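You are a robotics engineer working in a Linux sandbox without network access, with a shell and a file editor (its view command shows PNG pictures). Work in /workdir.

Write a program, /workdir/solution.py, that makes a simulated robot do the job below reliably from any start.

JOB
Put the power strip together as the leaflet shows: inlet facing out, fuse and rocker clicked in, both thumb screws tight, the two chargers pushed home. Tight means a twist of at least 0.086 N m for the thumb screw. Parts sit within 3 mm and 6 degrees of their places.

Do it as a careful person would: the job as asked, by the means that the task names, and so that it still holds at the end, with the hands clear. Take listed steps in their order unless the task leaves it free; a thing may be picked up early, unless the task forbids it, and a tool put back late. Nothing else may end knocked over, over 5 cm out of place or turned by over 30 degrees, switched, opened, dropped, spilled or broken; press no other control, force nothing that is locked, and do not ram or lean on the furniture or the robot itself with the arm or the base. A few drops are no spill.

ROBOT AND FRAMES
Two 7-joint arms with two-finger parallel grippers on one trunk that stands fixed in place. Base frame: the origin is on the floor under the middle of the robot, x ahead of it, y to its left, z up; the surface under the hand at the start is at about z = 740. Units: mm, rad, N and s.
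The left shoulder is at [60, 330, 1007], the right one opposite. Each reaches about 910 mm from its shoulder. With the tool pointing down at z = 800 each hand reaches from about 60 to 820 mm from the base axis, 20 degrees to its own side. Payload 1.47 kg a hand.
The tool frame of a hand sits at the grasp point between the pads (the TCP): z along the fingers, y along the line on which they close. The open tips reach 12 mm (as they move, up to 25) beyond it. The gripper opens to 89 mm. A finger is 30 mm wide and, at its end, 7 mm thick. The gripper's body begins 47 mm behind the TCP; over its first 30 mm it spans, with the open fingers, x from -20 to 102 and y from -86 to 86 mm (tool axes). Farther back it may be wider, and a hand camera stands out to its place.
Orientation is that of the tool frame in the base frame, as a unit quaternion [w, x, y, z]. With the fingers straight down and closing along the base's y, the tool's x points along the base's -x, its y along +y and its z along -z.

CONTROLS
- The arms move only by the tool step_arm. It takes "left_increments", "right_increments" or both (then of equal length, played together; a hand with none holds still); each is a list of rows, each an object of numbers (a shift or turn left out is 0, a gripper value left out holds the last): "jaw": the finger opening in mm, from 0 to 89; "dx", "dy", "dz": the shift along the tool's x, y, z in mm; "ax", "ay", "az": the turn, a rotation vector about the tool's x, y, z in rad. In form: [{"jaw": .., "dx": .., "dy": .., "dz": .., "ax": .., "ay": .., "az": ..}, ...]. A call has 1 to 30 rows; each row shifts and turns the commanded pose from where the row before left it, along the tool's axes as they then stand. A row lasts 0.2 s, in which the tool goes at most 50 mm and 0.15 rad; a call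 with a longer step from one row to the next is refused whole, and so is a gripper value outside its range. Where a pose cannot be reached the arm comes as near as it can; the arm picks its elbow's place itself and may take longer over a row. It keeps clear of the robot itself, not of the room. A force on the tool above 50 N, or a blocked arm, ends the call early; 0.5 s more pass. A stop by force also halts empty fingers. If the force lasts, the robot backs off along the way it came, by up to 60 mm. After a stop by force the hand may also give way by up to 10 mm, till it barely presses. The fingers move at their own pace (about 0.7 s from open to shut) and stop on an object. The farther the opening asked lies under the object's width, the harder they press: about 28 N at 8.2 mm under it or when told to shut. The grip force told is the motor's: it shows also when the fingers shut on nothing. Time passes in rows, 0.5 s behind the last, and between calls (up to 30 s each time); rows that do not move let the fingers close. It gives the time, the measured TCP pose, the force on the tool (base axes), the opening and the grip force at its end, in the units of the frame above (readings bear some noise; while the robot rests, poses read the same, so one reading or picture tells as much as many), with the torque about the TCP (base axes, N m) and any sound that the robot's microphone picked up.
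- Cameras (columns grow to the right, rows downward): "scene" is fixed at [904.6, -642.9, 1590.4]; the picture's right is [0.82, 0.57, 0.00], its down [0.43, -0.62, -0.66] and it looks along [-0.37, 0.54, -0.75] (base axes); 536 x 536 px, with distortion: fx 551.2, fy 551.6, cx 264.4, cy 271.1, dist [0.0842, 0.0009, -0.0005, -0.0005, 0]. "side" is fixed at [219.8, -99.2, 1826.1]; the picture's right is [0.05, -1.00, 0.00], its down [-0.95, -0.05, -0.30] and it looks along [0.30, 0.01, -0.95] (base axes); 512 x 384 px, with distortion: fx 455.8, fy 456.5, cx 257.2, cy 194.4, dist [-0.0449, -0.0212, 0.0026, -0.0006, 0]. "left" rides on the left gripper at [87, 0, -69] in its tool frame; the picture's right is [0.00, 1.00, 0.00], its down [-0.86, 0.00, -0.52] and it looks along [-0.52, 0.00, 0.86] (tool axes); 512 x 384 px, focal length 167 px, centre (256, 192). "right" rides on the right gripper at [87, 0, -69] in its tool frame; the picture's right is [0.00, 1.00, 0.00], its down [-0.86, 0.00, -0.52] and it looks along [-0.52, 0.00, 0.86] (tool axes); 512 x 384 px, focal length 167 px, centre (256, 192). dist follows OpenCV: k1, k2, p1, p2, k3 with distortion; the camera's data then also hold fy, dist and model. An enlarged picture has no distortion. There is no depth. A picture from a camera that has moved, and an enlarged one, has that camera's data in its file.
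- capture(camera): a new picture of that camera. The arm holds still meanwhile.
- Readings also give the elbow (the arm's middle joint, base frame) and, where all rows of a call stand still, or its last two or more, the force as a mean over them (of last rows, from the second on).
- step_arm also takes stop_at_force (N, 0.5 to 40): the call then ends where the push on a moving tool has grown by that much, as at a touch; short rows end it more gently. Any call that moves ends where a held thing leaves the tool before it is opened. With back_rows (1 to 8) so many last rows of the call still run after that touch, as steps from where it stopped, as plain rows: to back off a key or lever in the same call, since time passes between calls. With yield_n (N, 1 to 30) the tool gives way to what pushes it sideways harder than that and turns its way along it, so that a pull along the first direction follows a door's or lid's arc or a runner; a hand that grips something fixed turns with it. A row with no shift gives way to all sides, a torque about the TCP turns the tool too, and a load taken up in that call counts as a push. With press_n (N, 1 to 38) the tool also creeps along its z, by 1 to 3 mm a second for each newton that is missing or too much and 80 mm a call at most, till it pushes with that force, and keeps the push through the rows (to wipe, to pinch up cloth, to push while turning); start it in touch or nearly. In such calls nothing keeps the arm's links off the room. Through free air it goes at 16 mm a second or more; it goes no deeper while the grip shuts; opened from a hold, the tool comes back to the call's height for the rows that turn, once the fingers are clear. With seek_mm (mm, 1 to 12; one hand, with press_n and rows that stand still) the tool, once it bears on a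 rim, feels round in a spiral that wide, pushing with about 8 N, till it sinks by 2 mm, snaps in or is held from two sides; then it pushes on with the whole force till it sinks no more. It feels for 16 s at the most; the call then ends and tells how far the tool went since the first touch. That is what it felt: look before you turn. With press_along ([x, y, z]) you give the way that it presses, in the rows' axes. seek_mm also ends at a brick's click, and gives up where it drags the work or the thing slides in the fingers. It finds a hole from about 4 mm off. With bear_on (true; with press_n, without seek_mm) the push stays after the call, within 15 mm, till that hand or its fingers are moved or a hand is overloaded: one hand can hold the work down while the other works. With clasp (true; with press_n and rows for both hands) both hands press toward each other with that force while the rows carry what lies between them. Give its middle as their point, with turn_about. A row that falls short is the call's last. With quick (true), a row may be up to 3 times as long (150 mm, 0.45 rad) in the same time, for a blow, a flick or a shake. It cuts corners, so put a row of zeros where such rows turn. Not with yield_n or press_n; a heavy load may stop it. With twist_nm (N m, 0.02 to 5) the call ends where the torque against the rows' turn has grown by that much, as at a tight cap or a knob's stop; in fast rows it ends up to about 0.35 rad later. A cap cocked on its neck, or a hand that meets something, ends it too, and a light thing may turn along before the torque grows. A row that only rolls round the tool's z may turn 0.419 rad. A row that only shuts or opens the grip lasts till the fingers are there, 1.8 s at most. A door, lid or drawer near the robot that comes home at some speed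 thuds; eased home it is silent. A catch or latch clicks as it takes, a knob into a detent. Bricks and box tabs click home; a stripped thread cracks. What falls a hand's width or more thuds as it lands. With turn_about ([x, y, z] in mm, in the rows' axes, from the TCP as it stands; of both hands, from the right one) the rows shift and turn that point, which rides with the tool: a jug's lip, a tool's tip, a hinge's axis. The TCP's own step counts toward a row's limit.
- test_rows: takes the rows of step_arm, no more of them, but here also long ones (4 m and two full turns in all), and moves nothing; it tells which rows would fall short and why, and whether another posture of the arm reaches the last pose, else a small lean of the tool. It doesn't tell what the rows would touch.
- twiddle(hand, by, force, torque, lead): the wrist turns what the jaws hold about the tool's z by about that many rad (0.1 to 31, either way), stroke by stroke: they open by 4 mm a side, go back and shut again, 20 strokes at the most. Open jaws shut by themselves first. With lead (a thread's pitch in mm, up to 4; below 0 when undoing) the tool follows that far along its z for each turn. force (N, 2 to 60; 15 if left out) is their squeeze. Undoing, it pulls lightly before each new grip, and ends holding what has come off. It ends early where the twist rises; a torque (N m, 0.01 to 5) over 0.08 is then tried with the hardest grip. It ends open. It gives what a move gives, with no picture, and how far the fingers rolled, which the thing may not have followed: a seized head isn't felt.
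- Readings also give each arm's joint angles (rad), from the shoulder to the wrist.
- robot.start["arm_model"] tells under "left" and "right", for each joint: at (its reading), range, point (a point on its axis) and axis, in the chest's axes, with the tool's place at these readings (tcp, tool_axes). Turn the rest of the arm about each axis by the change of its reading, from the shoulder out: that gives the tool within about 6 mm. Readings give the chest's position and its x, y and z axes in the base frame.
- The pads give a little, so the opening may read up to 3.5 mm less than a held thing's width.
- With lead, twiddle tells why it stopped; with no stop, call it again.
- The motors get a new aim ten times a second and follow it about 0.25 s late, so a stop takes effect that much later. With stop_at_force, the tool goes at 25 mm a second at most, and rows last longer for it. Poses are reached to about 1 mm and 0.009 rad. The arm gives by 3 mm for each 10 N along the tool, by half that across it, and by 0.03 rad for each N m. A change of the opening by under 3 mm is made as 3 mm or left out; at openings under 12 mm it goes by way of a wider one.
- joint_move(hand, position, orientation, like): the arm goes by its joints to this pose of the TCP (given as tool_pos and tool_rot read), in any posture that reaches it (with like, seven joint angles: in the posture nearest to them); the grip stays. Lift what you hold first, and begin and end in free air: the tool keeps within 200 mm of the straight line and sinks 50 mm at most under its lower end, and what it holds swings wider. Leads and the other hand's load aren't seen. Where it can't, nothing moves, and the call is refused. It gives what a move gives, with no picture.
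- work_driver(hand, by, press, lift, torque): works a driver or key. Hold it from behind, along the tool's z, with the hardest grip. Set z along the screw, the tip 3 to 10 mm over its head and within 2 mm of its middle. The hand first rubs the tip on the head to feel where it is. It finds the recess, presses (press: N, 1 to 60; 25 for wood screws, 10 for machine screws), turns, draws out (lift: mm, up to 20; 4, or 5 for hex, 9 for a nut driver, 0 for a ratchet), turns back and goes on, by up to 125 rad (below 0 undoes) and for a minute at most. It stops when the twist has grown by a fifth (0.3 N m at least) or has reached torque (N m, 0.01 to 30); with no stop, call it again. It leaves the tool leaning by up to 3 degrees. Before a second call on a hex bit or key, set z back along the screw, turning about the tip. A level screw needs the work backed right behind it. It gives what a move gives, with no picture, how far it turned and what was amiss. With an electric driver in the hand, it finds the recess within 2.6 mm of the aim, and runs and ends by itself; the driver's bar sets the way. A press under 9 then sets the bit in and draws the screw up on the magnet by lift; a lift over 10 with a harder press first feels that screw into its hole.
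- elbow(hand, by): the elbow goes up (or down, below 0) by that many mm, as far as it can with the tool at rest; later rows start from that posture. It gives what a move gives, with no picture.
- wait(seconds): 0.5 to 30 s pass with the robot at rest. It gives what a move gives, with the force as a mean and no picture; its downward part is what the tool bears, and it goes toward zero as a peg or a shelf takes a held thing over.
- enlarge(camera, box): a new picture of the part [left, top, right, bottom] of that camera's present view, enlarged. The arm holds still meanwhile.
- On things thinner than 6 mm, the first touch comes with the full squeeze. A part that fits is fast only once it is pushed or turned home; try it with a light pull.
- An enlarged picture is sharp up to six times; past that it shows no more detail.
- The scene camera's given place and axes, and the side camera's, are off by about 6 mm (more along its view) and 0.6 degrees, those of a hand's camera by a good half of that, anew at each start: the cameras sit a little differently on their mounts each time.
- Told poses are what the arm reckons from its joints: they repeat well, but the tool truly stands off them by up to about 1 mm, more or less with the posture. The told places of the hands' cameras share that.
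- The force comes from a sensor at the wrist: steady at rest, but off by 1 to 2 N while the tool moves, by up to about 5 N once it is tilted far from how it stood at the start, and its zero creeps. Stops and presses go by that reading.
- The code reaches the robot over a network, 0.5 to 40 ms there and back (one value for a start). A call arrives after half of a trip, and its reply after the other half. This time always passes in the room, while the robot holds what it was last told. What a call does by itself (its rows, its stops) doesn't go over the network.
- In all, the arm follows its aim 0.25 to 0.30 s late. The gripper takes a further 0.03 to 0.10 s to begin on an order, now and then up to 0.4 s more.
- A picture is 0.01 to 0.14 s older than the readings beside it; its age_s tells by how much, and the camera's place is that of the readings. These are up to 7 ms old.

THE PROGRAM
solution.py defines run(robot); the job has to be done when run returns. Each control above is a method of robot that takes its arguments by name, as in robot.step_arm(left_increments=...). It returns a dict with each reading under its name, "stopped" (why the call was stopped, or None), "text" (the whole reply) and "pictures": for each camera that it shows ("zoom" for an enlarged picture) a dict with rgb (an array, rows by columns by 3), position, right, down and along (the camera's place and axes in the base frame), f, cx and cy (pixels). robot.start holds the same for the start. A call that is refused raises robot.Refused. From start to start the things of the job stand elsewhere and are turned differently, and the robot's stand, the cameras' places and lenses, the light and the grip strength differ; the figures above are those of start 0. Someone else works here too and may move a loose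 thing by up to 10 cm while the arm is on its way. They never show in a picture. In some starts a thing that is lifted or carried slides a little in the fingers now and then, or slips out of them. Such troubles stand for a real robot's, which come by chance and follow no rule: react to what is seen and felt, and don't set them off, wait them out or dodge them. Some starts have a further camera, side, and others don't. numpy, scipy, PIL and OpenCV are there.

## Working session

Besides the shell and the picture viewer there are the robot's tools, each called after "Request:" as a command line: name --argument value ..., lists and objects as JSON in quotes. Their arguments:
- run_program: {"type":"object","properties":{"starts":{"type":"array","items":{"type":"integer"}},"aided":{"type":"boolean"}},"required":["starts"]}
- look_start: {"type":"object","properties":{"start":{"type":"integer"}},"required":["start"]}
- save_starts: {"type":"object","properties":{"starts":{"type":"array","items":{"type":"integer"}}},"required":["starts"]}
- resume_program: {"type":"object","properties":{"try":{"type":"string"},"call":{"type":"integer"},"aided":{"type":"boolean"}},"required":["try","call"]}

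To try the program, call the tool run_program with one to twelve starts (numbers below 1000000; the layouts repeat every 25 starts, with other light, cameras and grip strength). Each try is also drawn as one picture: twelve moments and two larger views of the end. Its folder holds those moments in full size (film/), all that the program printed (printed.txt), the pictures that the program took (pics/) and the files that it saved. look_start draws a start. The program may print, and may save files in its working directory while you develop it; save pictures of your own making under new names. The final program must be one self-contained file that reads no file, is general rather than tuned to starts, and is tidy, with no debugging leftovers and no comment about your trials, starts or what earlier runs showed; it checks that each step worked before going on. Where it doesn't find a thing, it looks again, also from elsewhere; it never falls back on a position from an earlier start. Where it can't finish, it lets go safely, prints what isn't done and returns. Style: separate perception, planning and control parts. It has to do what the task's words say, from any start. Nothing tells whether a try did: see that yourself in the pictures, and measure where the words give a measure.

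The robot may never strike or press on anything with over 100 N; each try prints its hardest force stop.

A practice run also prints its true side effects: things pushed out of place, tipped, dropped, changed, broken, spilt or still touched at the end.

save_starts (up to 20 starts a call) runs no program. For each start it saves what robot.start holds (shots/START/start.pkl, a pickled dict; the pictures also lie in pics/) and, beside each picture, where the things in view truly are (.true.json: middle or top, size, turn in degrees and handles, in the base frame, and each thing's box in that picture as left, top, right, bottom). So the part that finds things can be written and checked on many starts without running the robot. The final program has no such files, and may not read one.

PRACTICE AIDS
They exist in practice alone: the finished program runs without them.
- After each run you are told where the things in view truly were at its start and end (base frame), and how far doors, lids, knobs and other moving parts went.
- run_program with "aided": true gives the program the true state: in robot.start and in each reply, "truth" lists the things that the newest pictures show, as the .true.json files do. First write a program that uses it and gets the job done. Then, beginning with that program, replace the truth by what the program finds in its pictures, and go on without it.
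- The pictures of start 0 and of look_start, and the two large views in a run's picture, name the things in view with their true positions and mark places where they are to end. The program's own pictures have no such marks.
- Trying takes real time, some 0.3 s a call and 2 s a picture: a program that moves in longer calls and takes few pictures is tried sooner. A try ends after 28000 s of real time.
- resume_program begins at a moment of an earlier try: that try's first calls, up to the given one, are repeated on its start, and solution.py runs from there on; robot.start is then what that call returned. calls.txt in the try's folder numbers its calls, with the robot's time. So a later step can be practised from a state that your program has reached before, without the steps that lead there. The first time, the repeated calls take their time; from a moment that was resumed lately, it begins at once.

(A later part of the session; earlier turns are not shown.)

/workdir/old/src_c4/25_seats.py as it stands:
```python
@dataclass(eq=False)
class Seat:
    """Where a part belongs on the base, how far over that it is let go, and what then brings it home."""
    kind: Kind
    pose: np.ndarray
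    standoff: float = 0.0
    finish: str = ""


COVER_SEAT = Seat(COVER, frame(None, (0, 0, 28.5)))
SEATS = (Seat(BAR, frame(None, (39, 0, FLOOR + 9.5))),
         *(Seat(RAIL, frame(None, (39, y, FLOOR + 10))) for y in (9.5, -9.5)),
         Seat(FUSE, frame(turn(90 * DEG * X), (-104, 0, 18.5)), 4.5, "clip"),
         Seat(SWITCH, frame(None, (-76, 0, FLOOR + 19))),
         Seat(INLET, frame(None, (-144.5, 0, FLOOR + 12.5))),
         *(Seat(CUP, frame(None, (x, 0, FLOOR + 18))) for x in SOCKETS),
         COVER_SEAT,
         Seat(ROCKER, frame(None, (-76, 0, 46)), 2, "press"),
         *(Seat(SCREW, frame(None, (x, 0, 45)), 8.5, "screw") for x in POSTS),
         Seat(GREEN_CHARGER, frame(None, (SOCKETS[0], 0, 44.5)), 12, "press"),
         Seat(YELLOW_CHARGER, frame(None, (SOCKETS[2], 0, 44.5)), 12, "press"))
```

```bash
cd /workdir && cat src/90_job.py src/25_seats.py
```

```text
PUSHES = (8, 14, 19, 24, 29, 34, 38, 38)
SCREW_PITCH, SCREW_TORQUE = 0.7, 0.12
FUSE_PLAY = 0.3
MOST_ATTEMPTS, MOST_TROUBLES = 3, 10


class Assembler(Handler):
    """Fills the seats in their order, and checks each before it goes on."""

    def __init__(self, robot):
        super().__init__(robot)
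        self.troubles = dict.fromkeys(SEATS, 0)

    def inspect(self, thing, seat, good):
        """Measures how a part lies in its seat, from other sides too before it is taken not to be good."""
        misfit = inspect_seat(self.scene, self.arm.camera, thing, seat)
        for yaw in (55 * DEG, -55 * DEG):
            if not (misfit and good(misfit)) and self.look_at(thing.position, 180, yaw, 28 * DEG):
                misfit = inspect_seat(self.scene, self.arm.camera, thing, seat) or misfit
        if not misfit:
            self.scene.forget(thing)
        if not (misfit and good(misfit)):
            raise Trouble(f"the {seat.kind.name} doesn't sit as it should")
        return misfit

    def review(self):
        """Checks that no part has been knocked out of its seat, as far as later ones don't cover it."""
        seated = [thing for seat in SEATS for thing in self.scene.things if thing.seat is seat]
        for k, thing in enumerate(seated):
            if not thing.seat.finish and not any(later.encloses(thing.points).any() for later in seated[k + 1:]):
                seat, thing.seat = thing.seat, None
                self.inspect(thing, seat, Misfit.home)
                thing.seat = seat

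    def reach_over(self, thing, seat, height, opening, most_lean, **options):
        """Hovers over a seat. Gives the tool's pose, in the seat's axes, that has the fingertips so high over it."""
        home = expected_pose(self.scene, seat)
        plan = plan_touch(Room(self.scene, [thing]), self.arm.hand, shifted(home, height * Z), opening, most_lean,
                          **options)
        if not plan:
            raise Trouble(f"no hand reaches the {seat.kind.name} from above")
        hand, tool, joints = plan
        self.use(hand)
        self.hover_over(tool, joints)
        return inverse(home) @ tool

    def centre(self, thing, seat):
        """The fuse has little play between its end stops: pinches its ends till it lies midway between them."""
        error, bias = misfit_of(self.scene, thing, seat).across, 0.0
        for _ in range(4):
            if abs(error) < FUSE_PLAY and not (thing.attempts and not bias):
                break
            on_seat, arm = self.reach_over(thing, seat, 2.8, 32, 0, yaws=2), self.arm
            arm.set_jaw(39)
            arm.feel(self.locate(seat, 18) @ on_seat, 2 * GENTLE)
            for dither in (0.3, 0, 0.5, 0.2, 0.7, 0.1, 0.6, 0.4):
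                home = self.locate(seat, 18)
                across = np.cross(Z, home[:3, 0])
                tool = shifted(home @ on_seat, bias * across)
                missing = (tool - arm.camera.last_tool)[:3, 3] @ across
                if abs(missing) < 0.6 * FUSE_PLAY:
                    break
                arm.move(shifted(tool, 0.5 * missing * across + dither * Z))
            arm.set_jaw(30)
            arm.set_jaw(38)
            self.leave()
            error = self.inspect(thing, seat, Misfit.entered).across
            bias -= 0.6 * error

    def press_till_click(self, tool):
        """Pushes harder and harder toward a pose of the tool, unless the fingers slip past that."""
        for force in PUSHES:
            if not self.clicked() and (self.arm.pose - tool)[2, 3] > -6:
                self.arm.press(force)

    def plug_in(self, thing, seat):
        """Pushes a charger in by its sides, which softens its snap."""
        on_seat, arm = self.reach_over(thing, seat, 18, 48, 0, yaws=2), self.arm
        tool = self.locate(seat) @ on_seat
        arm.set_jaw(48)
        arm.move_warily(shifted(tool, 10 * Z))
        arm.set_jaw(0)
        self.press_till_click(tool)
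        arm.set_jaw(48)
        self.leave()

    def push_on(self, thing, seat):
        """Pushes on a part with shut fingers. Tells whether they feel it to be all the way down."""
        top = (seat.kind.shape.points @ seat.pose[2, :3]).max()
        on_seat, arm = self.reach_over(thing, seat, top, 0, 30 * DEG), self.arm
        tool = self.locate(seat) @ on_seat
        arm.set_jaw(0)
        arm.move_warily(shifted(tool, (seat.standoff + 7) * Z))
        arm.feel(shifted(tool, -5 * Z))
        self.press_till_click(tool)
        down = abs(arm.pose - tool)[2, 3] < 0.7
        self.leave()
        return down

    def click_in(self, thing, seat):
        self.inspect(thing, seat, Misfit.entered)
        if seat.finish == "clip":
            self.centre(thing, seat)
        thing.attempts += 1
        push = self.plug_in if seat.finish == "plug" and thing.attempts == 1 else self.push_on
        down = push(thing, seat)
        if not (self.clicked() or (down and thing.attempts == MOST_ATTEMPTS)):
            raise Trouble(f"the {seat.kind.name} didn't click")

    def tighten(self, thing, seat):
        """Turns a screw down by its head till it is tight. One that binds before it is down is backed off first."""
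        self.inspect(thing, seat, Misfit.entered)
        on_seat, arm, tight = self.reach_over(thing, seat, 3, 18, 0), self.arm, False
        for _ in range(8):
            misfit = inspect_seat(self.scene, arm.camera, thing, seat)
            if tight and not (misfit and misfit.high > 2):
                return self.leave()
            if tight:
                arm.twiddle(-7, -SCREW_PITCH, 2 * SCREW_TORQUE)
            elif misfit and misfit.entered():
                arm.set_jaw(min(arm.opening, 34))
                place = carry(expected_pose(self.scene, seat), on_seat[:3, 3]) + max(misfit.high, 0) * Z
                arm.move_warily(frame(arm.aim[:3, :3], place))
            else:
                raise Trouble("the thumb screw isn't seen to stand in its hole")
            tight = arm.twiddle(16, SCREW_PITCH, SCREW_TORQUE)
        thing.attempts += 1
        raise Trouble("the thumb screw doesn't come tight")

    def clicked(self):
        return any(arm.heard_click for arm in self.arms.values())

    def supply(self, seat):
        """Gives the part that has entered a seat, after bringing one there if none has."""
        scene, kind = self.scene, seat.kind
        self.look_for_lost()
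        if kind in scene.last_places or not scene.spare(kind):
            self.find(kind)
        for thing in scene.spare(kind):
            misfit = misfit_of(scene, thing, seat)
            stuck = thing.attempts == MOST_ATTEMPTS and not self.clicked()
            if (misfit.entered() if seat.finish else misfit.home()) and not stuck:
                return thing
        while strays := [thing for thing in scene.strays() if thing.kind is not kind]:
            self.bring(strays[:1])
        if self.troubles[seat] and not scene.strays():
            self.review()
        if not scene.spare(kind):
            raise Trouble(f"the {kind.name} was lost from sight")
        thing = self.bring(scene.strays() or scene.spare(kind), seat)
        thing.attempts = 0
        return thing

    def fill(self, seat):
        thing = self.supply(seat)
        if seat.finish == "screw":
            self.tighten(thing, seat)
        elif not seat.finish:
            self.inspect(thing, seat, Misfit.home)
        elif not self.clicked():
            self.click_in(thing, seat)
        thing.seat, thing.pose = seat, expected_pose(self.scene, seat)
        for arm in self.arms.values():
            arm.heard_click = False

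    def open_seats(self):
        return [seat for seat in SEATS if all(thing.seat is not seat for thing in self.scene.things)]

    def assemble(self):
        self.prepare()
        self.survey()
        self.find(BASE)
        while seats := self.open_seats():
            try:
                self.intent = None
                self.fill(seats[0])
            except Trouble as trouble:
                print(f"{seats[0].kind.name}: {trouble}")
                self.troubles[seats[0]] += 1
                if self.troubles[seats[0]] == MOST_TROUBLES:
                    raise
                if self.intent is not None:
                    self.scene.setbacks.append(self.intent)
                place = self.arm.pose[:3, 3]
                self.free_hand()
                self.look_over(place, 330)


def run(robot):
    assembler = Assembler(robot)
    try:
        assembler.assemble()
    except Trouble as trouble:
        print(f"Giving up: {trouble}")
    finally:
        assembler.free_hand()
        with suppress(Trouble):
            assembler.park()
        left = ", ".join(seat.kind.name for seat in assembler.open_seats())
        print(f"Not done: {left}" if left else "The power strip is assembled.")
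@dataclass(eq=False)
class Seat:
    """Where a part belongs, in the base's axes."""
    kind: Kind
    pose: np.ndarray
    standoff: float = 0.0       # how far over that it is let go
    finish: str = ""            # what then brings it home
    way_in: tuple = ()          # offsets that it passes on its way down, to keep clear of what stands close


COVER_SEAT = Seat(COVER, frame(None, (0, 0, 28.5)), way_in=((-2.5, 0, 24), (-2.5, 0, 9), (0, 0, 7)))
SEATS = (Seat(BAR, frame(None, (39, 0, FLOOR + 9.5))),
         *(Seat(RAIL, frame(None, (39, y, FLOOR + 10))) for y in (9.5, -9.5)),
         Seat(FUSE, frame(turn(90 * DEG * X), (-104, 0, 18.5)), 4.5, "clip"),
         Seat(SWITCH, frame(None, (-76, 0, FLOOR + 19))),
         Seat(INLET, frame(None, (-144.5, 0, FLOOR + 12.5))),
         *(Seat(CUP, frame(None, (x, 0, FLOOR + 18))) for x in SOCKETS),
         COVER_SEAT,
         Seat(ROCKER, frame(None, (-76, 0, 46)), 2, "press"),
         *(Seat(SCREW, frame(None, (x, 0, 45)), 5, "screw") for x in POSTS),
         Seat(GREEN_CHARGER, frame(None, (SOCKETS[0], 0, 44.5)), 12, "plug"),
         Seat(YELLOW_CHARGER, frame(None, (SOCKETS[2], 0, 44.5)), 12, "plug"))
```

```bash
cd /workdir && sed -n '198,375p' src/30_vision.py && sed -n 1,30p src/40_scene.py
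```

```text
def grid(pitch, *spans):
    """Shifts in steps of a pitch, each way along each axis as far as its span."""
    steps = [pitch * np.arange(-np.ceil(span / pitch), np.ceil(span / pitch) + 1) for span in spans]
    return np.stack(np.meshgrid(*steps), -1).reshape(-1, len(spans))


def search(picture, shape, poses, radius, plane=(X, Y), keep=3):
    """Slides each pose within a plane to where it suits the picture best, and gives the best few."""
    found = []
    for pose in poses:
        rate, scale, span, best = rater(picture, shape, pose, plane), picture.scale_at(pose[:3, 3]), radius, np.zeros(2)
        while True:
            pitch = max(span / 5, 1.5 / scale)
            shifts = best + grid(pitch, span, span)
            scores = rate(shifts, 0.7 * pitch)
            best, span = shifts[scores.argmax()], pitch
            if pitch * scale < 2:
                break
        found.append((scores.max(), shifted(pose, best @ plane)))
    return [pose for score, pose in sorted(found, key=lambda item: -item[0])[:keep] if score]


def step_to_edges(places, strengths, slopes, reach, pose, prior):
    """The nudge that brings edge points, which move with it by these slopes, onto edges near them, and its weight."""
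    prior_weight = np.linalg.inv(prior.covariance)
    pull, step = prior_weight @ offset(prior.pose, pose), np.zeros(6)
    for blur in np.geomspace(0.5 * reach, 0.3 * reach, 4):
        odds = strengths * np.exp(-0.5 * ((places - (slopes @ step)[:, None]) / blur) ** 2)
        total = odds.sum(1) + 1e-9
        weighted = slopes.T * (total / (total + 0.3) * min(1.5, 120 / len(slopes)))
        weight = weighted @ slopes + prior_weight
        step = np.linalg.solve(weight, weighted @ (dot(odds, places) / total) + pull)
    return step, weight


def fit(picture, shape, pose, prior):
    """Draws the shape's edges onto the picture's, from a pose nearby, weighed against a prior estimate.

    A printed mark alone tells which way a thing faces: the fit is poor if that is amiss, and unsure if it is hidden."""
    for reach in (6, 4, 3, 2):
        points, pixels, normals, seen = picture.outline(shape, pose, 900)
        if len(points) < 8:
            return Estimate(prior.pose, prior.covariance)
        slopes = picture.slopes(points, normals, pose[:3, 3])
        step, weight = step_to_edges(*picture.edges_across(pixels, normals, reach), slopes, reach, pose, prior)
        printed, pose = shape.printed(carry(inverse(pose), points)), nudged(pose, step)
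    pixels = pixels + normals * (slopes @ step)[:, None]
    edges = picture.edge_support(pixels, normals, 1.6)
    if printed.sum() > 8:
        edges = min(edges, 1.5 * picture.edge_support(pixels[printed], normals[printed], 2.5) - 0.25)
    elif len(shape.printed_outline):
        edges *= 0.7
    faces, colours = picture.surface(shape, pose, 300)
    return Estimate(pose, np.linalg.inv(weight), edges,
                    picture.colour_support(picture.project(faces), colours) if len(faces) else 0.0, seen)


def best_fit(picture, shape, poses, radius, covariance, plane=(X, Y), keep=3):
    """The best of the fits that begin within a radius of these poses."""
    fits = [fit(picture, shape, pose, Estimate(pose, covariance))
            for pose in search(picture, shape, poses, radius, plane, keep)]
    return max(fits, key=lambda estimate: estimate.score, default=Estimate(poses[0], covariance))


def plainest(margin, *estimates):
    """The best of some fits, given from the most expected to the least: each has to beat the one before by a margin."""
    return estimates[np.argmax([estimate.edges - margin * rank for rank, estimate in enumerate(estimates)])]


def search_views(pictures, shape, poses, keep):
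    """Shifts each pose to where it suits pictures from several sides best, and gives the best few."""
    found = []
    for pose in poses:
        rates, best = [rater(picture, shape, pose, np.eye(3), 120) for picture in pictures], np.zeros(3)
        for pitch, spans in ((6, (12, 12, 24)), (2, (4, 4, 4))):
            shifts = best + grid(pitch, *spans)
            scores = sum(rate(shifts, 0.7 * pitch) for rate in rates)
            best = shifts[scores.argmax()]
        found.append((scores.max(), shifted(pose, best)))
    return [pose for _, pose in sorted(found, key=lambda item: -item[0])[:keep]]


def fit_views(pictures, shape, pose):
    """Fits a shape to pictures from several sides at once. Each rates it with a little leeway for its camera's place."""
    for reach in (12, 10, 8, 6, 6, 4, 4, 3):
        terms = [(*picture.edges_across(pixels, normals, reach), picture.slopes(points, normals, pose[:3, 3]))
                 for picture in pictures for points, pixels, normals, _ in [picture.outline(shape, pose, 250)]
                 if len(points)]
        if terms:
            prior = Estimate(pose, covariance_of(3, 5))
            pose = nudged(pose, step_to_edges(*map(np.vstack, zip(*terms)), reach, pose, prior)[0])
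    prior = Estimate(pose, covariance_of(0.1, 0.1))
    marks = np.array([(e.edges, e.colour, e.seen) for e in (fit(picture, shape, pose, prior) for picture in pictures)])
    return Estimate(pose, prior.covariance, *np.average(marks, axis=0, weights=marks[:, 2] + 0.1))


class Camera:
    """A hand's camera. It learns its place on the hand from pictures of the fingers."""

    def __init__(self, robot, arm):
        self.robot, self.arm = robot, arm
        self.in_tool, self.doubt = CAMERA_IN_TOOL, covariance_of(6, 0.6)
        self.told_offsets, self.last_tool = [], None
        self.balance = np.ones(3, np.float32)

    def picture_from(self, raw):
        """The told place of the camera is steadier than the tool's readings, so the tool's pose is taken from it."""
        axes = Rotation.from_matrix(np.array([raw["right"], raw["down"], raw["along"]]).T).as_matrix()
        told = frame(axes, raw["position"])
        self.told_offsets.append(offset(inverse(self.arm.pose) @ told, CAMERA_IN_TOOL))
        tool = told @ inverse(nudged(CAMERA_IN_TOOL, np.median(self.told_offsets, 0)))
        picture, self.last_tool = Picture(raw, tool, self.in_tool, self.balance), tool
        opening = round(self.arm.opening)
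        picture.obstacles = [(hand_shape(opening, opening, with_camera=False), tool @ FINGER_AXES, 0.6)]
        return picture

    def _enlarge(self, centre, zoom):
        half = np.array([256, 192]) / zoom
        centre = np.clip(centre, half, (512, 384) - half)
        reply = self.robot.enlarge(camera=self.arm.hand, box=np.r_[centre - half, centre + half].tolist())
        return reply["pictures"]["zoom"]

    def picture(self, centre, zoom):
        return self.picture_from(self._enlarge(centre, zoom))

    def panorama(self):
        """The view ahead of the fingers, put together from four enlarged pictures."""
        tiles = [[self._enlarge((column, row), 256 / 88) for column in (168, 344)] for row in (66, 198)]
        rgb = np.vstack([np.hstack([tile["rgb"] for tile in row]) for row in tiles])
        return self.picture_from({**tiles[0][0], "rgb": rgb})

    def faces(self, point):
        x, y, z = carry(inverse(self.arm.pose @ self.in_tool), point)
        return abs(x) < 1.3 * z and -1.05 * z < y < 0.7 * z

    def picture_of(self, points, margin, least_zoom=1.0):
        """A picture as large as will hold the points, with a margin in mm around them."""
        local = carry(inverse(self.arm.pose @ self.in_tool), np.reshape(points, (-1, 3)))
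        scale = 167.4 / np.maximum(local[:, 2:], 20)
        low = np.maximum(((local[:, :2] - margin) * scale).min(0), (-256, -192))
        high = np.minimum(((local[:, :2] + margin) * scale).max(0), (256, 120))
        zoom = np.clip(((512, 384) / np.maximum(high - low, 1)).min(), least_zoom, 6)
        return self.picture((low + high) / 2 + (256, 192), zoom)

    def learn_colours(self, picture):
        """Takes the table, the commonest greenish colour, as the reference."""
        pixels = picture.smooth[::3, ::3].reshape(-1, 3)
        tints = np.log((pixels[:, ::2] + 6) / (pixels[:, 1:2] + 6))
        greenish = (tints.sum(1) < -0.25) & (tints.max(1) < -0.03)
        self.balance = TABLE_RGB / np.median(pixels[greenish], 0)

    def learn_place(self, picture):
        """Corrects the camera's place by where the fingers show. Tells whether they were made out."""
        shape, expected = finger_shape(self.arm.opening), picture.tool @ FINGER_AXES
        picture.obstacles = []
        axes = np.kron(np.eye(2), picture.tool[:3, :3])
        prior = Estimate(expected, axes @ self.doubt @ axes.T)
        leeway = min(2.5 * np.sqrt(self.doubt[:3, :3].trace()), 12)
        poses = [shifted(expected, depth * picture.pose[:3, 2]) for depth in spread(-leeway, leeway, 2)]
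        seen = max((fit(picture, shape, pose, prior)
                    for pose in search(picture, shape, poses, leeway, picture.pose[:3, :2].T)),
                   key=lambda estimate: estimate.edges, default=prior)
        if seen.edges < 0.3:
            return False
        self.in_tool = FINGER_AXES @ inverse(seen.pose) @ picture.pose
        self.doubt = axes.T @ seen.covariance @ axes
        return True

    def study_fingers(self):
        """Refines the camera's place by pictures of the fingertips: of each alone, once it is roughly known."""
        tip = corners_of(box(16, around(self.arm.opening / 2 + 5, 6), around(fingertip(self.arm.opening) - 8, 8), ""))
        tips = [tip, tip * [1, -1, 1]]
        for points in tips if self.doubt[:3, :3].trace() < 4 and self.arm.opening > 20 else [np.vstack(tips)]:
            self.learn_place(self.picture_of(carry(self.arm.pose, points), 2 + np.sqrt(self.doubt[:3, :3].trace())))


FIXTURES = (BASE, RACK, CRADLE, LEAFLET)
COUNTS = {BASE: 1, RACK: 1, COVER: 1, CUP: 4, GREEN_CHARGER: 1, YELLOW_CHARGER: 1, SWITCH: 1, RAIL: 2, BAR: 1, INLET: 1,
          ROCKER: 1, CRADLE: 1, SCREW: 2, FUSE: 1}
DULL = ("white", "grey", "black")
LIKELY, GOOD, CERTAIN = 0.36, 0.52, 0.68
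LYING_FLAT = covariance_of((5, 5, 0.4), (0.1, 0.1, 6))
LEANING = covariance_of((4, 4, 0.4), 3)
LYING_ANYHOW = covariance_of(4, 5)


@dataclass(eq=False)
class Thing:
    kind: Kind
    pose: np.ndarray
    score: float = 1.0
    seat: Seat = None
    attempts: int = 0           # how often it was pressed or turned without coming home

    @property
    def seated(self):
        return self.seat is not None

    @property
    def position(self):
        return self.pose[:3, 3]

    @property
    def points(self):
        return carry(self.pose, self.kind.shape.points)
```

```bash
cd /workdir && cat src/20_parts.py src/70_arm.py
```

```text
@dataclass(eq=False)
class Kind:
    """A kind of thing. A part's z points up as it is fitted, and its x runs along the strip, away from the inlet."""
    name: str
    shape: Shape
    colour: str                 # the one it is spotted by
    rests: tuple = (Z,)         # which of its directions may point up when it lies free, the likeliest first
    symmetry: int = 1           # how many turns about its z leave it as it was
    pinches: tuple = ()
    reversible: bool = False    # whether it is the same upside down
    self_righting: tuple = ()   # directions that may point up when it is let go, for it then falls upright

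    @property
    def long(self):
        return self.shape.radius > 80

    @cached_property
    def twins(self):
        turns = [turn(Z * 2 * np.pi * k / self.symmetry) for k in range(self.symmetry)]
        return np.array([frame(t) for t in turns + [t @ turn(np.pi * X) for t in turns if self.reversible]])


def pinches(x, y, z, axes, drawback=0.1):
    """Boxes whose opposite faces the pads may take, each with the axis across them and a cost; the last axis is worst."""
    return tuple((box(x, y, z, ""), "xyz".index(axis), drawback * (axis == axes[-1])) for axis in axes)


def charger(colour):
    solids = [box(12.8, 18, (2, 32), colour, bevel=3.8), rod(0, 0, 17.9, (-15.2, 2), colour, bevel=1.0),
              *mirrored(Y, rod(0, 9.5, 2, (-32, -15.2), "steel", bevel=0.8))]
    return Kind(colour + " charger", Shape(solids), colour, (unit(X - 0.176 * Z), Y, -Z), 2,
                pinches(9, 18, (5, 29), "y") + pinches(12.8, 14, (5, 29), "x") + pinches(1.5, 9.5, 32, "z", 1.5))


TABLE = 740
FLOOR = 6
SOCKETS = (-30, 16, 62, 108)
POSTS = (-126, 145)
ROUND = 24
MAKESHIFT = 6       # the drawback of a pinch that only serves to fetch a part nearer

BASE = Kind("base", Shape([
    box(178, 47, (-7, 0), "wood"), *mirrored(X, box((160, 172), 20, (0, 8), "wood")),
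    *mirrored(X, *mirrored(Y, box((100, 150), (29.2, 41), (0, 8), "wood"))),
    box(160, 29, (0, FLOOR), "white"), box((-160, -157), 22.55, (FLOOR, 12), "white"),
    box((153.7, 160), 22.55, (FLOOR, 12), "white"), box((153.7, 156.3), 22.55, (12, 16.2), "white"),
    box((-132.05, -130.5), 15.7, (FLOOR, 12.4), "white"),
    box(around(-76, 13.7), 17.7, (FLOOR, 13.1), "white"), box(around(-76, 11.5), 15.5, (FLOOR, 13.1), "", hollow=True),
    box((-56.65, -54.45), 15.3, (FLOOR, 11.2), "white"), box((132.45, 134.65), 15.3, (FLOOR, 11.2), "white"),
    *(solid for x in POSTS for solid in (rod(x, 0, 4.2, (FLOOR, 30.3), "white"), rod(x, 0, 4.2, (30.3, 42), "yellow"),
                                         rod(x, 0, 2.2, (31, 42), "", hollow=True))),
    *mirrored(Y, box(160, (22.55, 29), (FLOOR, 12), "white"), box(156.3, (22.55, 25.4), (12, 16.2), "white"),
              box((-156.3, -153.7), (16.2, 22.55), (12, 16.2), "white"),
              box((-157, -132.05), (13.5, 15.7), (FLOOR, 12.4), "white"),
              box((-54.45, 132.45), (3.6, 5.5), (FLOOR, 11.2), "white"),
              box((-54.45, 132.45), (13.45, 15.3), (FLOOR, 11.2), "white"),
              *(box(around(x, 1.5), (15.3, 22.55), (FLOOR, 13.1), "white") for x in range(-53, 132, 46)),
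              box(around(-104, 5.9), around(12, 2.85), (FLOOR, 21.4), "yellow"),
              box(around(-104, 3.9), around(12, 2.85), (16.8, 21.4), "", hollow=True),
              box(around(-104, 4), (16.6, 18.5), (FLOOR, 20.1), "white"))], 2.5), "white")
RACK = Kind("rack", Shape([
    box(100, 104, (0, 8), "wood"), box((-100, -44), 104, (8, 22.5), "wood"),
    *mirrored(Y, *(box(around(x + side, 2.25), around(76, 7.9), (8, 12.2), "wood")
                   for x in (-10, 34, 80) for side in (-6.65, 6.65)))], 2.5), "wood")
CRADLE = Kind("cradle", Shape([box(14, 11, (0, 9.7), "wood"), *mirrored(X, box((3.9, 14), 11, (9.7, 12), "wood"))]),
              "wood", symmetry=2)
LEAFLET = Kind("leaflet", Shape([box((0, 20), 220, (0, 330), "white")], 7), "white")
LEAFLET_LEAN = 20 * DEG

BAR = Kind("earth bar", Shape([box(93, 3, (-9.5, -6.5), "copper"), box(6.75, 1.3, (-6.5, 9.5), "copper")], 1,
                              most_samples=30), "copper",
           (Z, unit(Y - 0.105 * Z)), 2, pinches(6.75, 1.3, (-6.5, 9.5), "xy", 1.5), self_righting=(unit(Z + 0.58 * Y),))
RAIL = Kind("rail", Shape([box(93, 3.45, (-10, -7), "yellow"),
                           *mirrored(X, *(box((x + 2.7 * side, x + 4.25 * side), 3.45, (-7, 10), "yellow")
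                                          for x in (23, 69) for side in (1, -1)))]), "yellow",
            (Z, Y), 2, pinches(around(23, 4.25), 3.45, (-7, 10), "xy", 1.5))
FUSE = Kind("fuse", Shape([rod(0, 0, 2.85, 10, "white"), *mirrored(Z, rod(0, 0, 3.15, (10, 16), "steel"))], 1), "white",
            (X,), ROUND, pinches(0.5, 3.15, 16, "y", 3) + pinches(2.5, 2.5, 16, "z"), reversible=True)
SWITCH = Kind("switch block", Shape([box(10.85, 14.85, (-19, 13.2), "blue"), box(2.93, 4.9, (13.2, 19), "white")]), "blue",
              (Z, X, Y), 2, pinches(11, 15, (-19, 13.2), "xy"))
INLET = Kind("inlet", Shape([box(11.86, 12.87, 12.5, "black")],
                            printed_outline=[(x, y, 12.52) for x, y in (
                                (-8.3, 0), (1, 7.6), (1, 2.85), (8.3, 2.85), (8.3, -2.85), (1, -2.85), (1, -7.6))]),
             "black", (Z, -Z, X, -X, Y, -Y), 1, pinches(12, 13, 12.5, "xy"))
CUP = Kind("socket cup", Shape([box(20.82, 21.82, (2, 18), "grey"), rod(0, 0, 19, (5.8, 18), "", hollow=True),
                                *mirrored(Y, rod(0, 9.5, 2.83, (2, 5.8), "", hollow=True),
                                          box(20.82, (19, 21.82), (-18, 2), "grey"))]), "grey",
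           (Z, X, Y, -Z), 2, pinches(21, 22, 18, "y") + pinches(21, 22, (2, 18), "x"))
COVER = Kind("cover", Shape([box(160, 29, 16.5, "white"), box(157, 26, (-16.5, 14), "", hollow=True),
                             box(around(-76, 9.6), 13.8, (14, 16.5), "", hollow=True),
                             *(rod(x, 0, 2.5, (14, 16.5), "", hollow=True) for x in POSTS),
                             *(rod(x, 0, 19.2, (14, 16.5), "", hollow=True) for x in SOCKETS)], 2.5), "white",
             (Z, Y, -Y, -Z), 1, pinches(16, 29, 16.5, "y") + pinches(around(-7, 5), 4, (14, 16.5), "x", MAKESHIFT))
ROCKER = Kind("rocker", Shape([box(8.84, 12.84, (-8, -1.7), "red"), box(8.62, 12.62, (-1.7, 7.65), "red")]), "red",
              (Z, X, Y, -Z), 2, pinches(9, 13, 8, "xy"))
SCREW = Kind("thumb screw", Shape([rod(0, 0, 8.89, (0.96, 11.04), "black"), rod(0, 0, 7.92, (0, 12), "black"),
                                   rod(0, 0, 1.9, (-12.2, 0), "steel", bevel=0.9)], 1), "black",
             (X, -Z), ROUND, pinches(1.5, 9, (1, 11), "y") + pinches(1.5, 1.5, 12, "z"))
GREEN_CHARGER, YELLOW_CHARGER = charger("green"), charger("yellow")

WIDEST = 89
FINGER_AXES = frame(np.array([X, Z, -Y]).T)
CAMERA_IN_TOOL = frame(turn(-31.13 * DEG * Y) @ turn(90 * DEG * Z), (87, 0, -69))


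def fingertip(opening):
    """How far the tips reach past the TCP: the fingers swing on links."""
    return np.sqrt(55 ** 2 - (opening / 2 - 9.035) ** 2) - 30.04


def plate(half, end, radius, z):
    """A layer of a finger, with its two rounded corners."""
    return [box(half, (end - 39, end - radius), z, "black"), box(half - radius, (end - radius, end), z, "black"),
            *mirrored(X, rod(half - radius, end - radius, radius, z, "black"))]


def finger_shape(opening):
    """Both fingers as the camera sees them, in FINGER_AXES."""
    tip, face = fingertip(opening), opening / 2
    return Shape(mirrored(Z, *plate(14.62, tip - 1.49, 2.8, (face, face + 2)),
                          *plate(15.86, tip, 4.16, (face + 2, face + 6.93)),
                          *plate(7.8, tip - 8.35, 5.6, (face + 6.93, face + 13.9))))


@lru_cache(maxsize=None)
def hand_shape(shut, opened, with_camera=True):
    """The room that a hand takes while it goes between two openings, in FINGER_AXES."""
    tip, back, inner, outer = fingertip(shut), fingertip(opened), shut / 2, opened / 2
    camera = [box((70, 103), (-102, -60), 17, "black"), box((38, 70), (-128, -90), 8, "black")] if with_camera else []
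    return Shape([*mirrored(Z, *plate(15.9, tip, 4.2, (inner, outer + 7)),
                            box(8, (back - 40, tip - 8), (inner, outer + 14), "black"),
                            box(14, (back - 53, tip - 38), (inner, outer + 24), "black"),
                            box(14, (back - 95, tip - 53), (6, outer + 42), "black")),
                  box(24, (-80, -46), 54, "white"), box(38, (-200, -80), 54, "white"),
                  box((-57, -30), (-122, -79), 17, "black"), *camera])


def hand_outline(shut, opened):
    """The points of a hand that stand out, in the tool's axes."""
    tip, back, side = fingertip(shut), fingertip(opened), opened / 2
    return np.vstack([list(itertools.product(xs, (y, -y), (z,))) for xs, y, z in (
        ((-12.5, 12.5), side + 7, tip), ((-15.9, 15.9), side + 7, tip - 2.3), ((-14, 14), side + 24, tip - 38),
        ((-14, 14), side + 42, back - 53), ((-24, 24), 54, -46), ((-38, 38), 54, -80), ((-38, 38), 54, -200),
        ((-57,), 17, -79), ((-57,), 17, -122), ((70, 103), 17, -60), ((103,), 17, -102))])


# ======================================================================================================================
# Control
# ======================================================================================================================

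BRISK, WARY, GENTLE = 30, 5, 1.2    # mm a row
RIM = 1.8, 9                        # a part that bears so much too high is on the rim of its seat


class Trouble(Exception):
    """A step didn't go as it should."""


class Refusal(Trouble):
    """The robot won't make a move."""


def poses_between(start, goal, stride):
    step = offset(goal, start)
    count = int(max(length(step[:3]) / stride, length(step[3:]) / 0.1)) + 1
    return [nudged(start, step * (k + 1) / count) for k in range(count)]


class Arm:
    """An arm's readings and its plain moves."""

    def __init__(self, robot, hand):
        self.robot, self.hand = robot, hand
        self.camera = Camera(robot, self)
        self._read(robot.start)
        self.aim = self.pose
        self.gripped_width = 0.0
        self.heard_click = False

    def _read(self, reply):
        rotation = Rotation.from_quat(np.roll(reply[f"{self.hand}_tool_rot"], -1)).as_matrix()
        self.pose = frame(rotation, reply[f"{self.hand}_tool_pos"])
        self.joints = np.array(reply[f"{self.hand}_joint angles"])
        self.force = np.array(reply[f"{self.hand}_contact_force"])
        self.opening = max(reply[f"{self.hand}_grip_width"], 0)

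    def _call(self, control, **arguments):
        try:
            reply = control(**arguments)
        except self.robot.Refused as refusal:
            raise Refusal(f"a move was refused: {refusal}") from None
        self._read(reply)
        self.heard_click |= bool(re.search(r"heard:.*(snap|click)", reply["text"]))
        if reply["stopped"] or "out of reach" in reply["text"]:
            self.aim = self.pose
        if self.opening < max(self.gripped_width - 5, 0.5 * self.gripped_width):
            self.gripped_width = 0.0
            raise Trouble("the part slipped from the fingers")
        return reply

    def follow(self, poses, jaw=None, **options):
        """Moves through the poses, a row for each. Tells whether it was stopped, which only options allow for."""
        for first in range(0, len(poses), 30):
            rows = []
            for pose in poses[first:first + 30]:
                step, self.aim = offset(inverse(self.aim) @ pose, np.eye(4)), pose
                rows.append(dict(zip(("dx", "dy", "dz", "ax", "ay", "az"), step.tolist())))
            if jaw is not None:
                rows[0]["jaw"] = float(min(jaw, WIDEST))
            reply = self._call(self.robot.step_arm, **{f"{self.hand}_increments": rows}, **options)
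            if reply["stopped"] and options:
                return True
            if reply["stopped"] or ("out of reach" in reply["text"] and length((pose - self.pose)[:3, 3]) > 2):
                raise Trouble(f"a move fell short: {reply['stopped'] or 'out of reach'}")
        return False

    def move(self, goal, stride=BRISK):
        self.follow(poses_between(self.aim, goal, stride))

    def feel(self, goal, stride=GENTLE, force=3.5):
        """Moves toward a pose till it touches something. Tells whether it did."""
        return self.follow(poses_between(self.aim, goal, stride), stop_at_force=force)

    def move_warily(self, goal):
        if self.feel(goal, WARY, 5):
            raise Trouble("the hand met something on its way down")

    def press(self, force):
        """Pushes down. A loaded arm strains outward, so it aims inward, and gives way to any sideways force left."""
        way = unit(0.25 * unit((SHOULDERS[self.hand] - self.aim[:3, 3]) * (X + Y)) - Z)
        relieved = shifted(self.aim, np.clip(0.2 * self.force, -2, 2) * (X + Y))
        self.follow([relieved] * 3, press_n=force, press_along=(way @ self.aim[:3, :3]).tolist())
        self.aim = self.pose

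    def seek(self):
        """Feels round for the hole whose rim the held part bears on."""
        self.follow([self.aim] * 2, press_n=8, seek_mm=3, press_along=(-self.aim[2, :3]).tolist())
        self.aim = self.pose

    def set_jaw(self, opening):
        self.gripped_width = 0.0
        if abs(opening - self.opening) > 1:
            self.follow([self.aim] * int(2 + abs(opening - self.opening) / 25), jaw=opening)

    def swing(self, start, end):
        """Goes from posture to posture, in pieces so short that the robot takes them and the tool hardly swerves."""
        tools = arm_at(self.hand, np.linspace(start, end, 9))[0]
        places, orientation = tools[:, :3, 3], np.roll(Rotation.from_matrix(tools[-1, :3, :3]).as_quat(), 1)
        if (length(places - np.linspace(places[0], places[-1], 9)).max() < 120
                and places[:, 2].min() > places[[0, -1], 2].min() - 30):
            with suppress(Refusal):
                reply = self._call(self.robot.joint_move, hand=self.hand, position=places[-1].tolist(),
                                   orientation=orientation.tolist(), like=end.tolist())
                if reply["stopped"]:
                    raise Trouble(f"the arm was stopped on its way: {reply['stopped']}")
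                self.aim = tools[-1]
                return
        if np.abs(end - start).max() < 0.2:
            self.move(tools[-1])
        else:
            self.swing(start, (start + end) / 2)
            self.swing((start + end) / 2, end)

    def twiddle(self, angle, lead, torque):
        """Turns what is between the fingers. Tells whether the twist rose to the torque."""
        reply = self._call(self.robot.twiddle, hand=self.hand, by=angle, force=15, torque=torque, lead=lead)
        self.aim = self.pose
        return "torque asked" in (reply["stopped"] or "")
```

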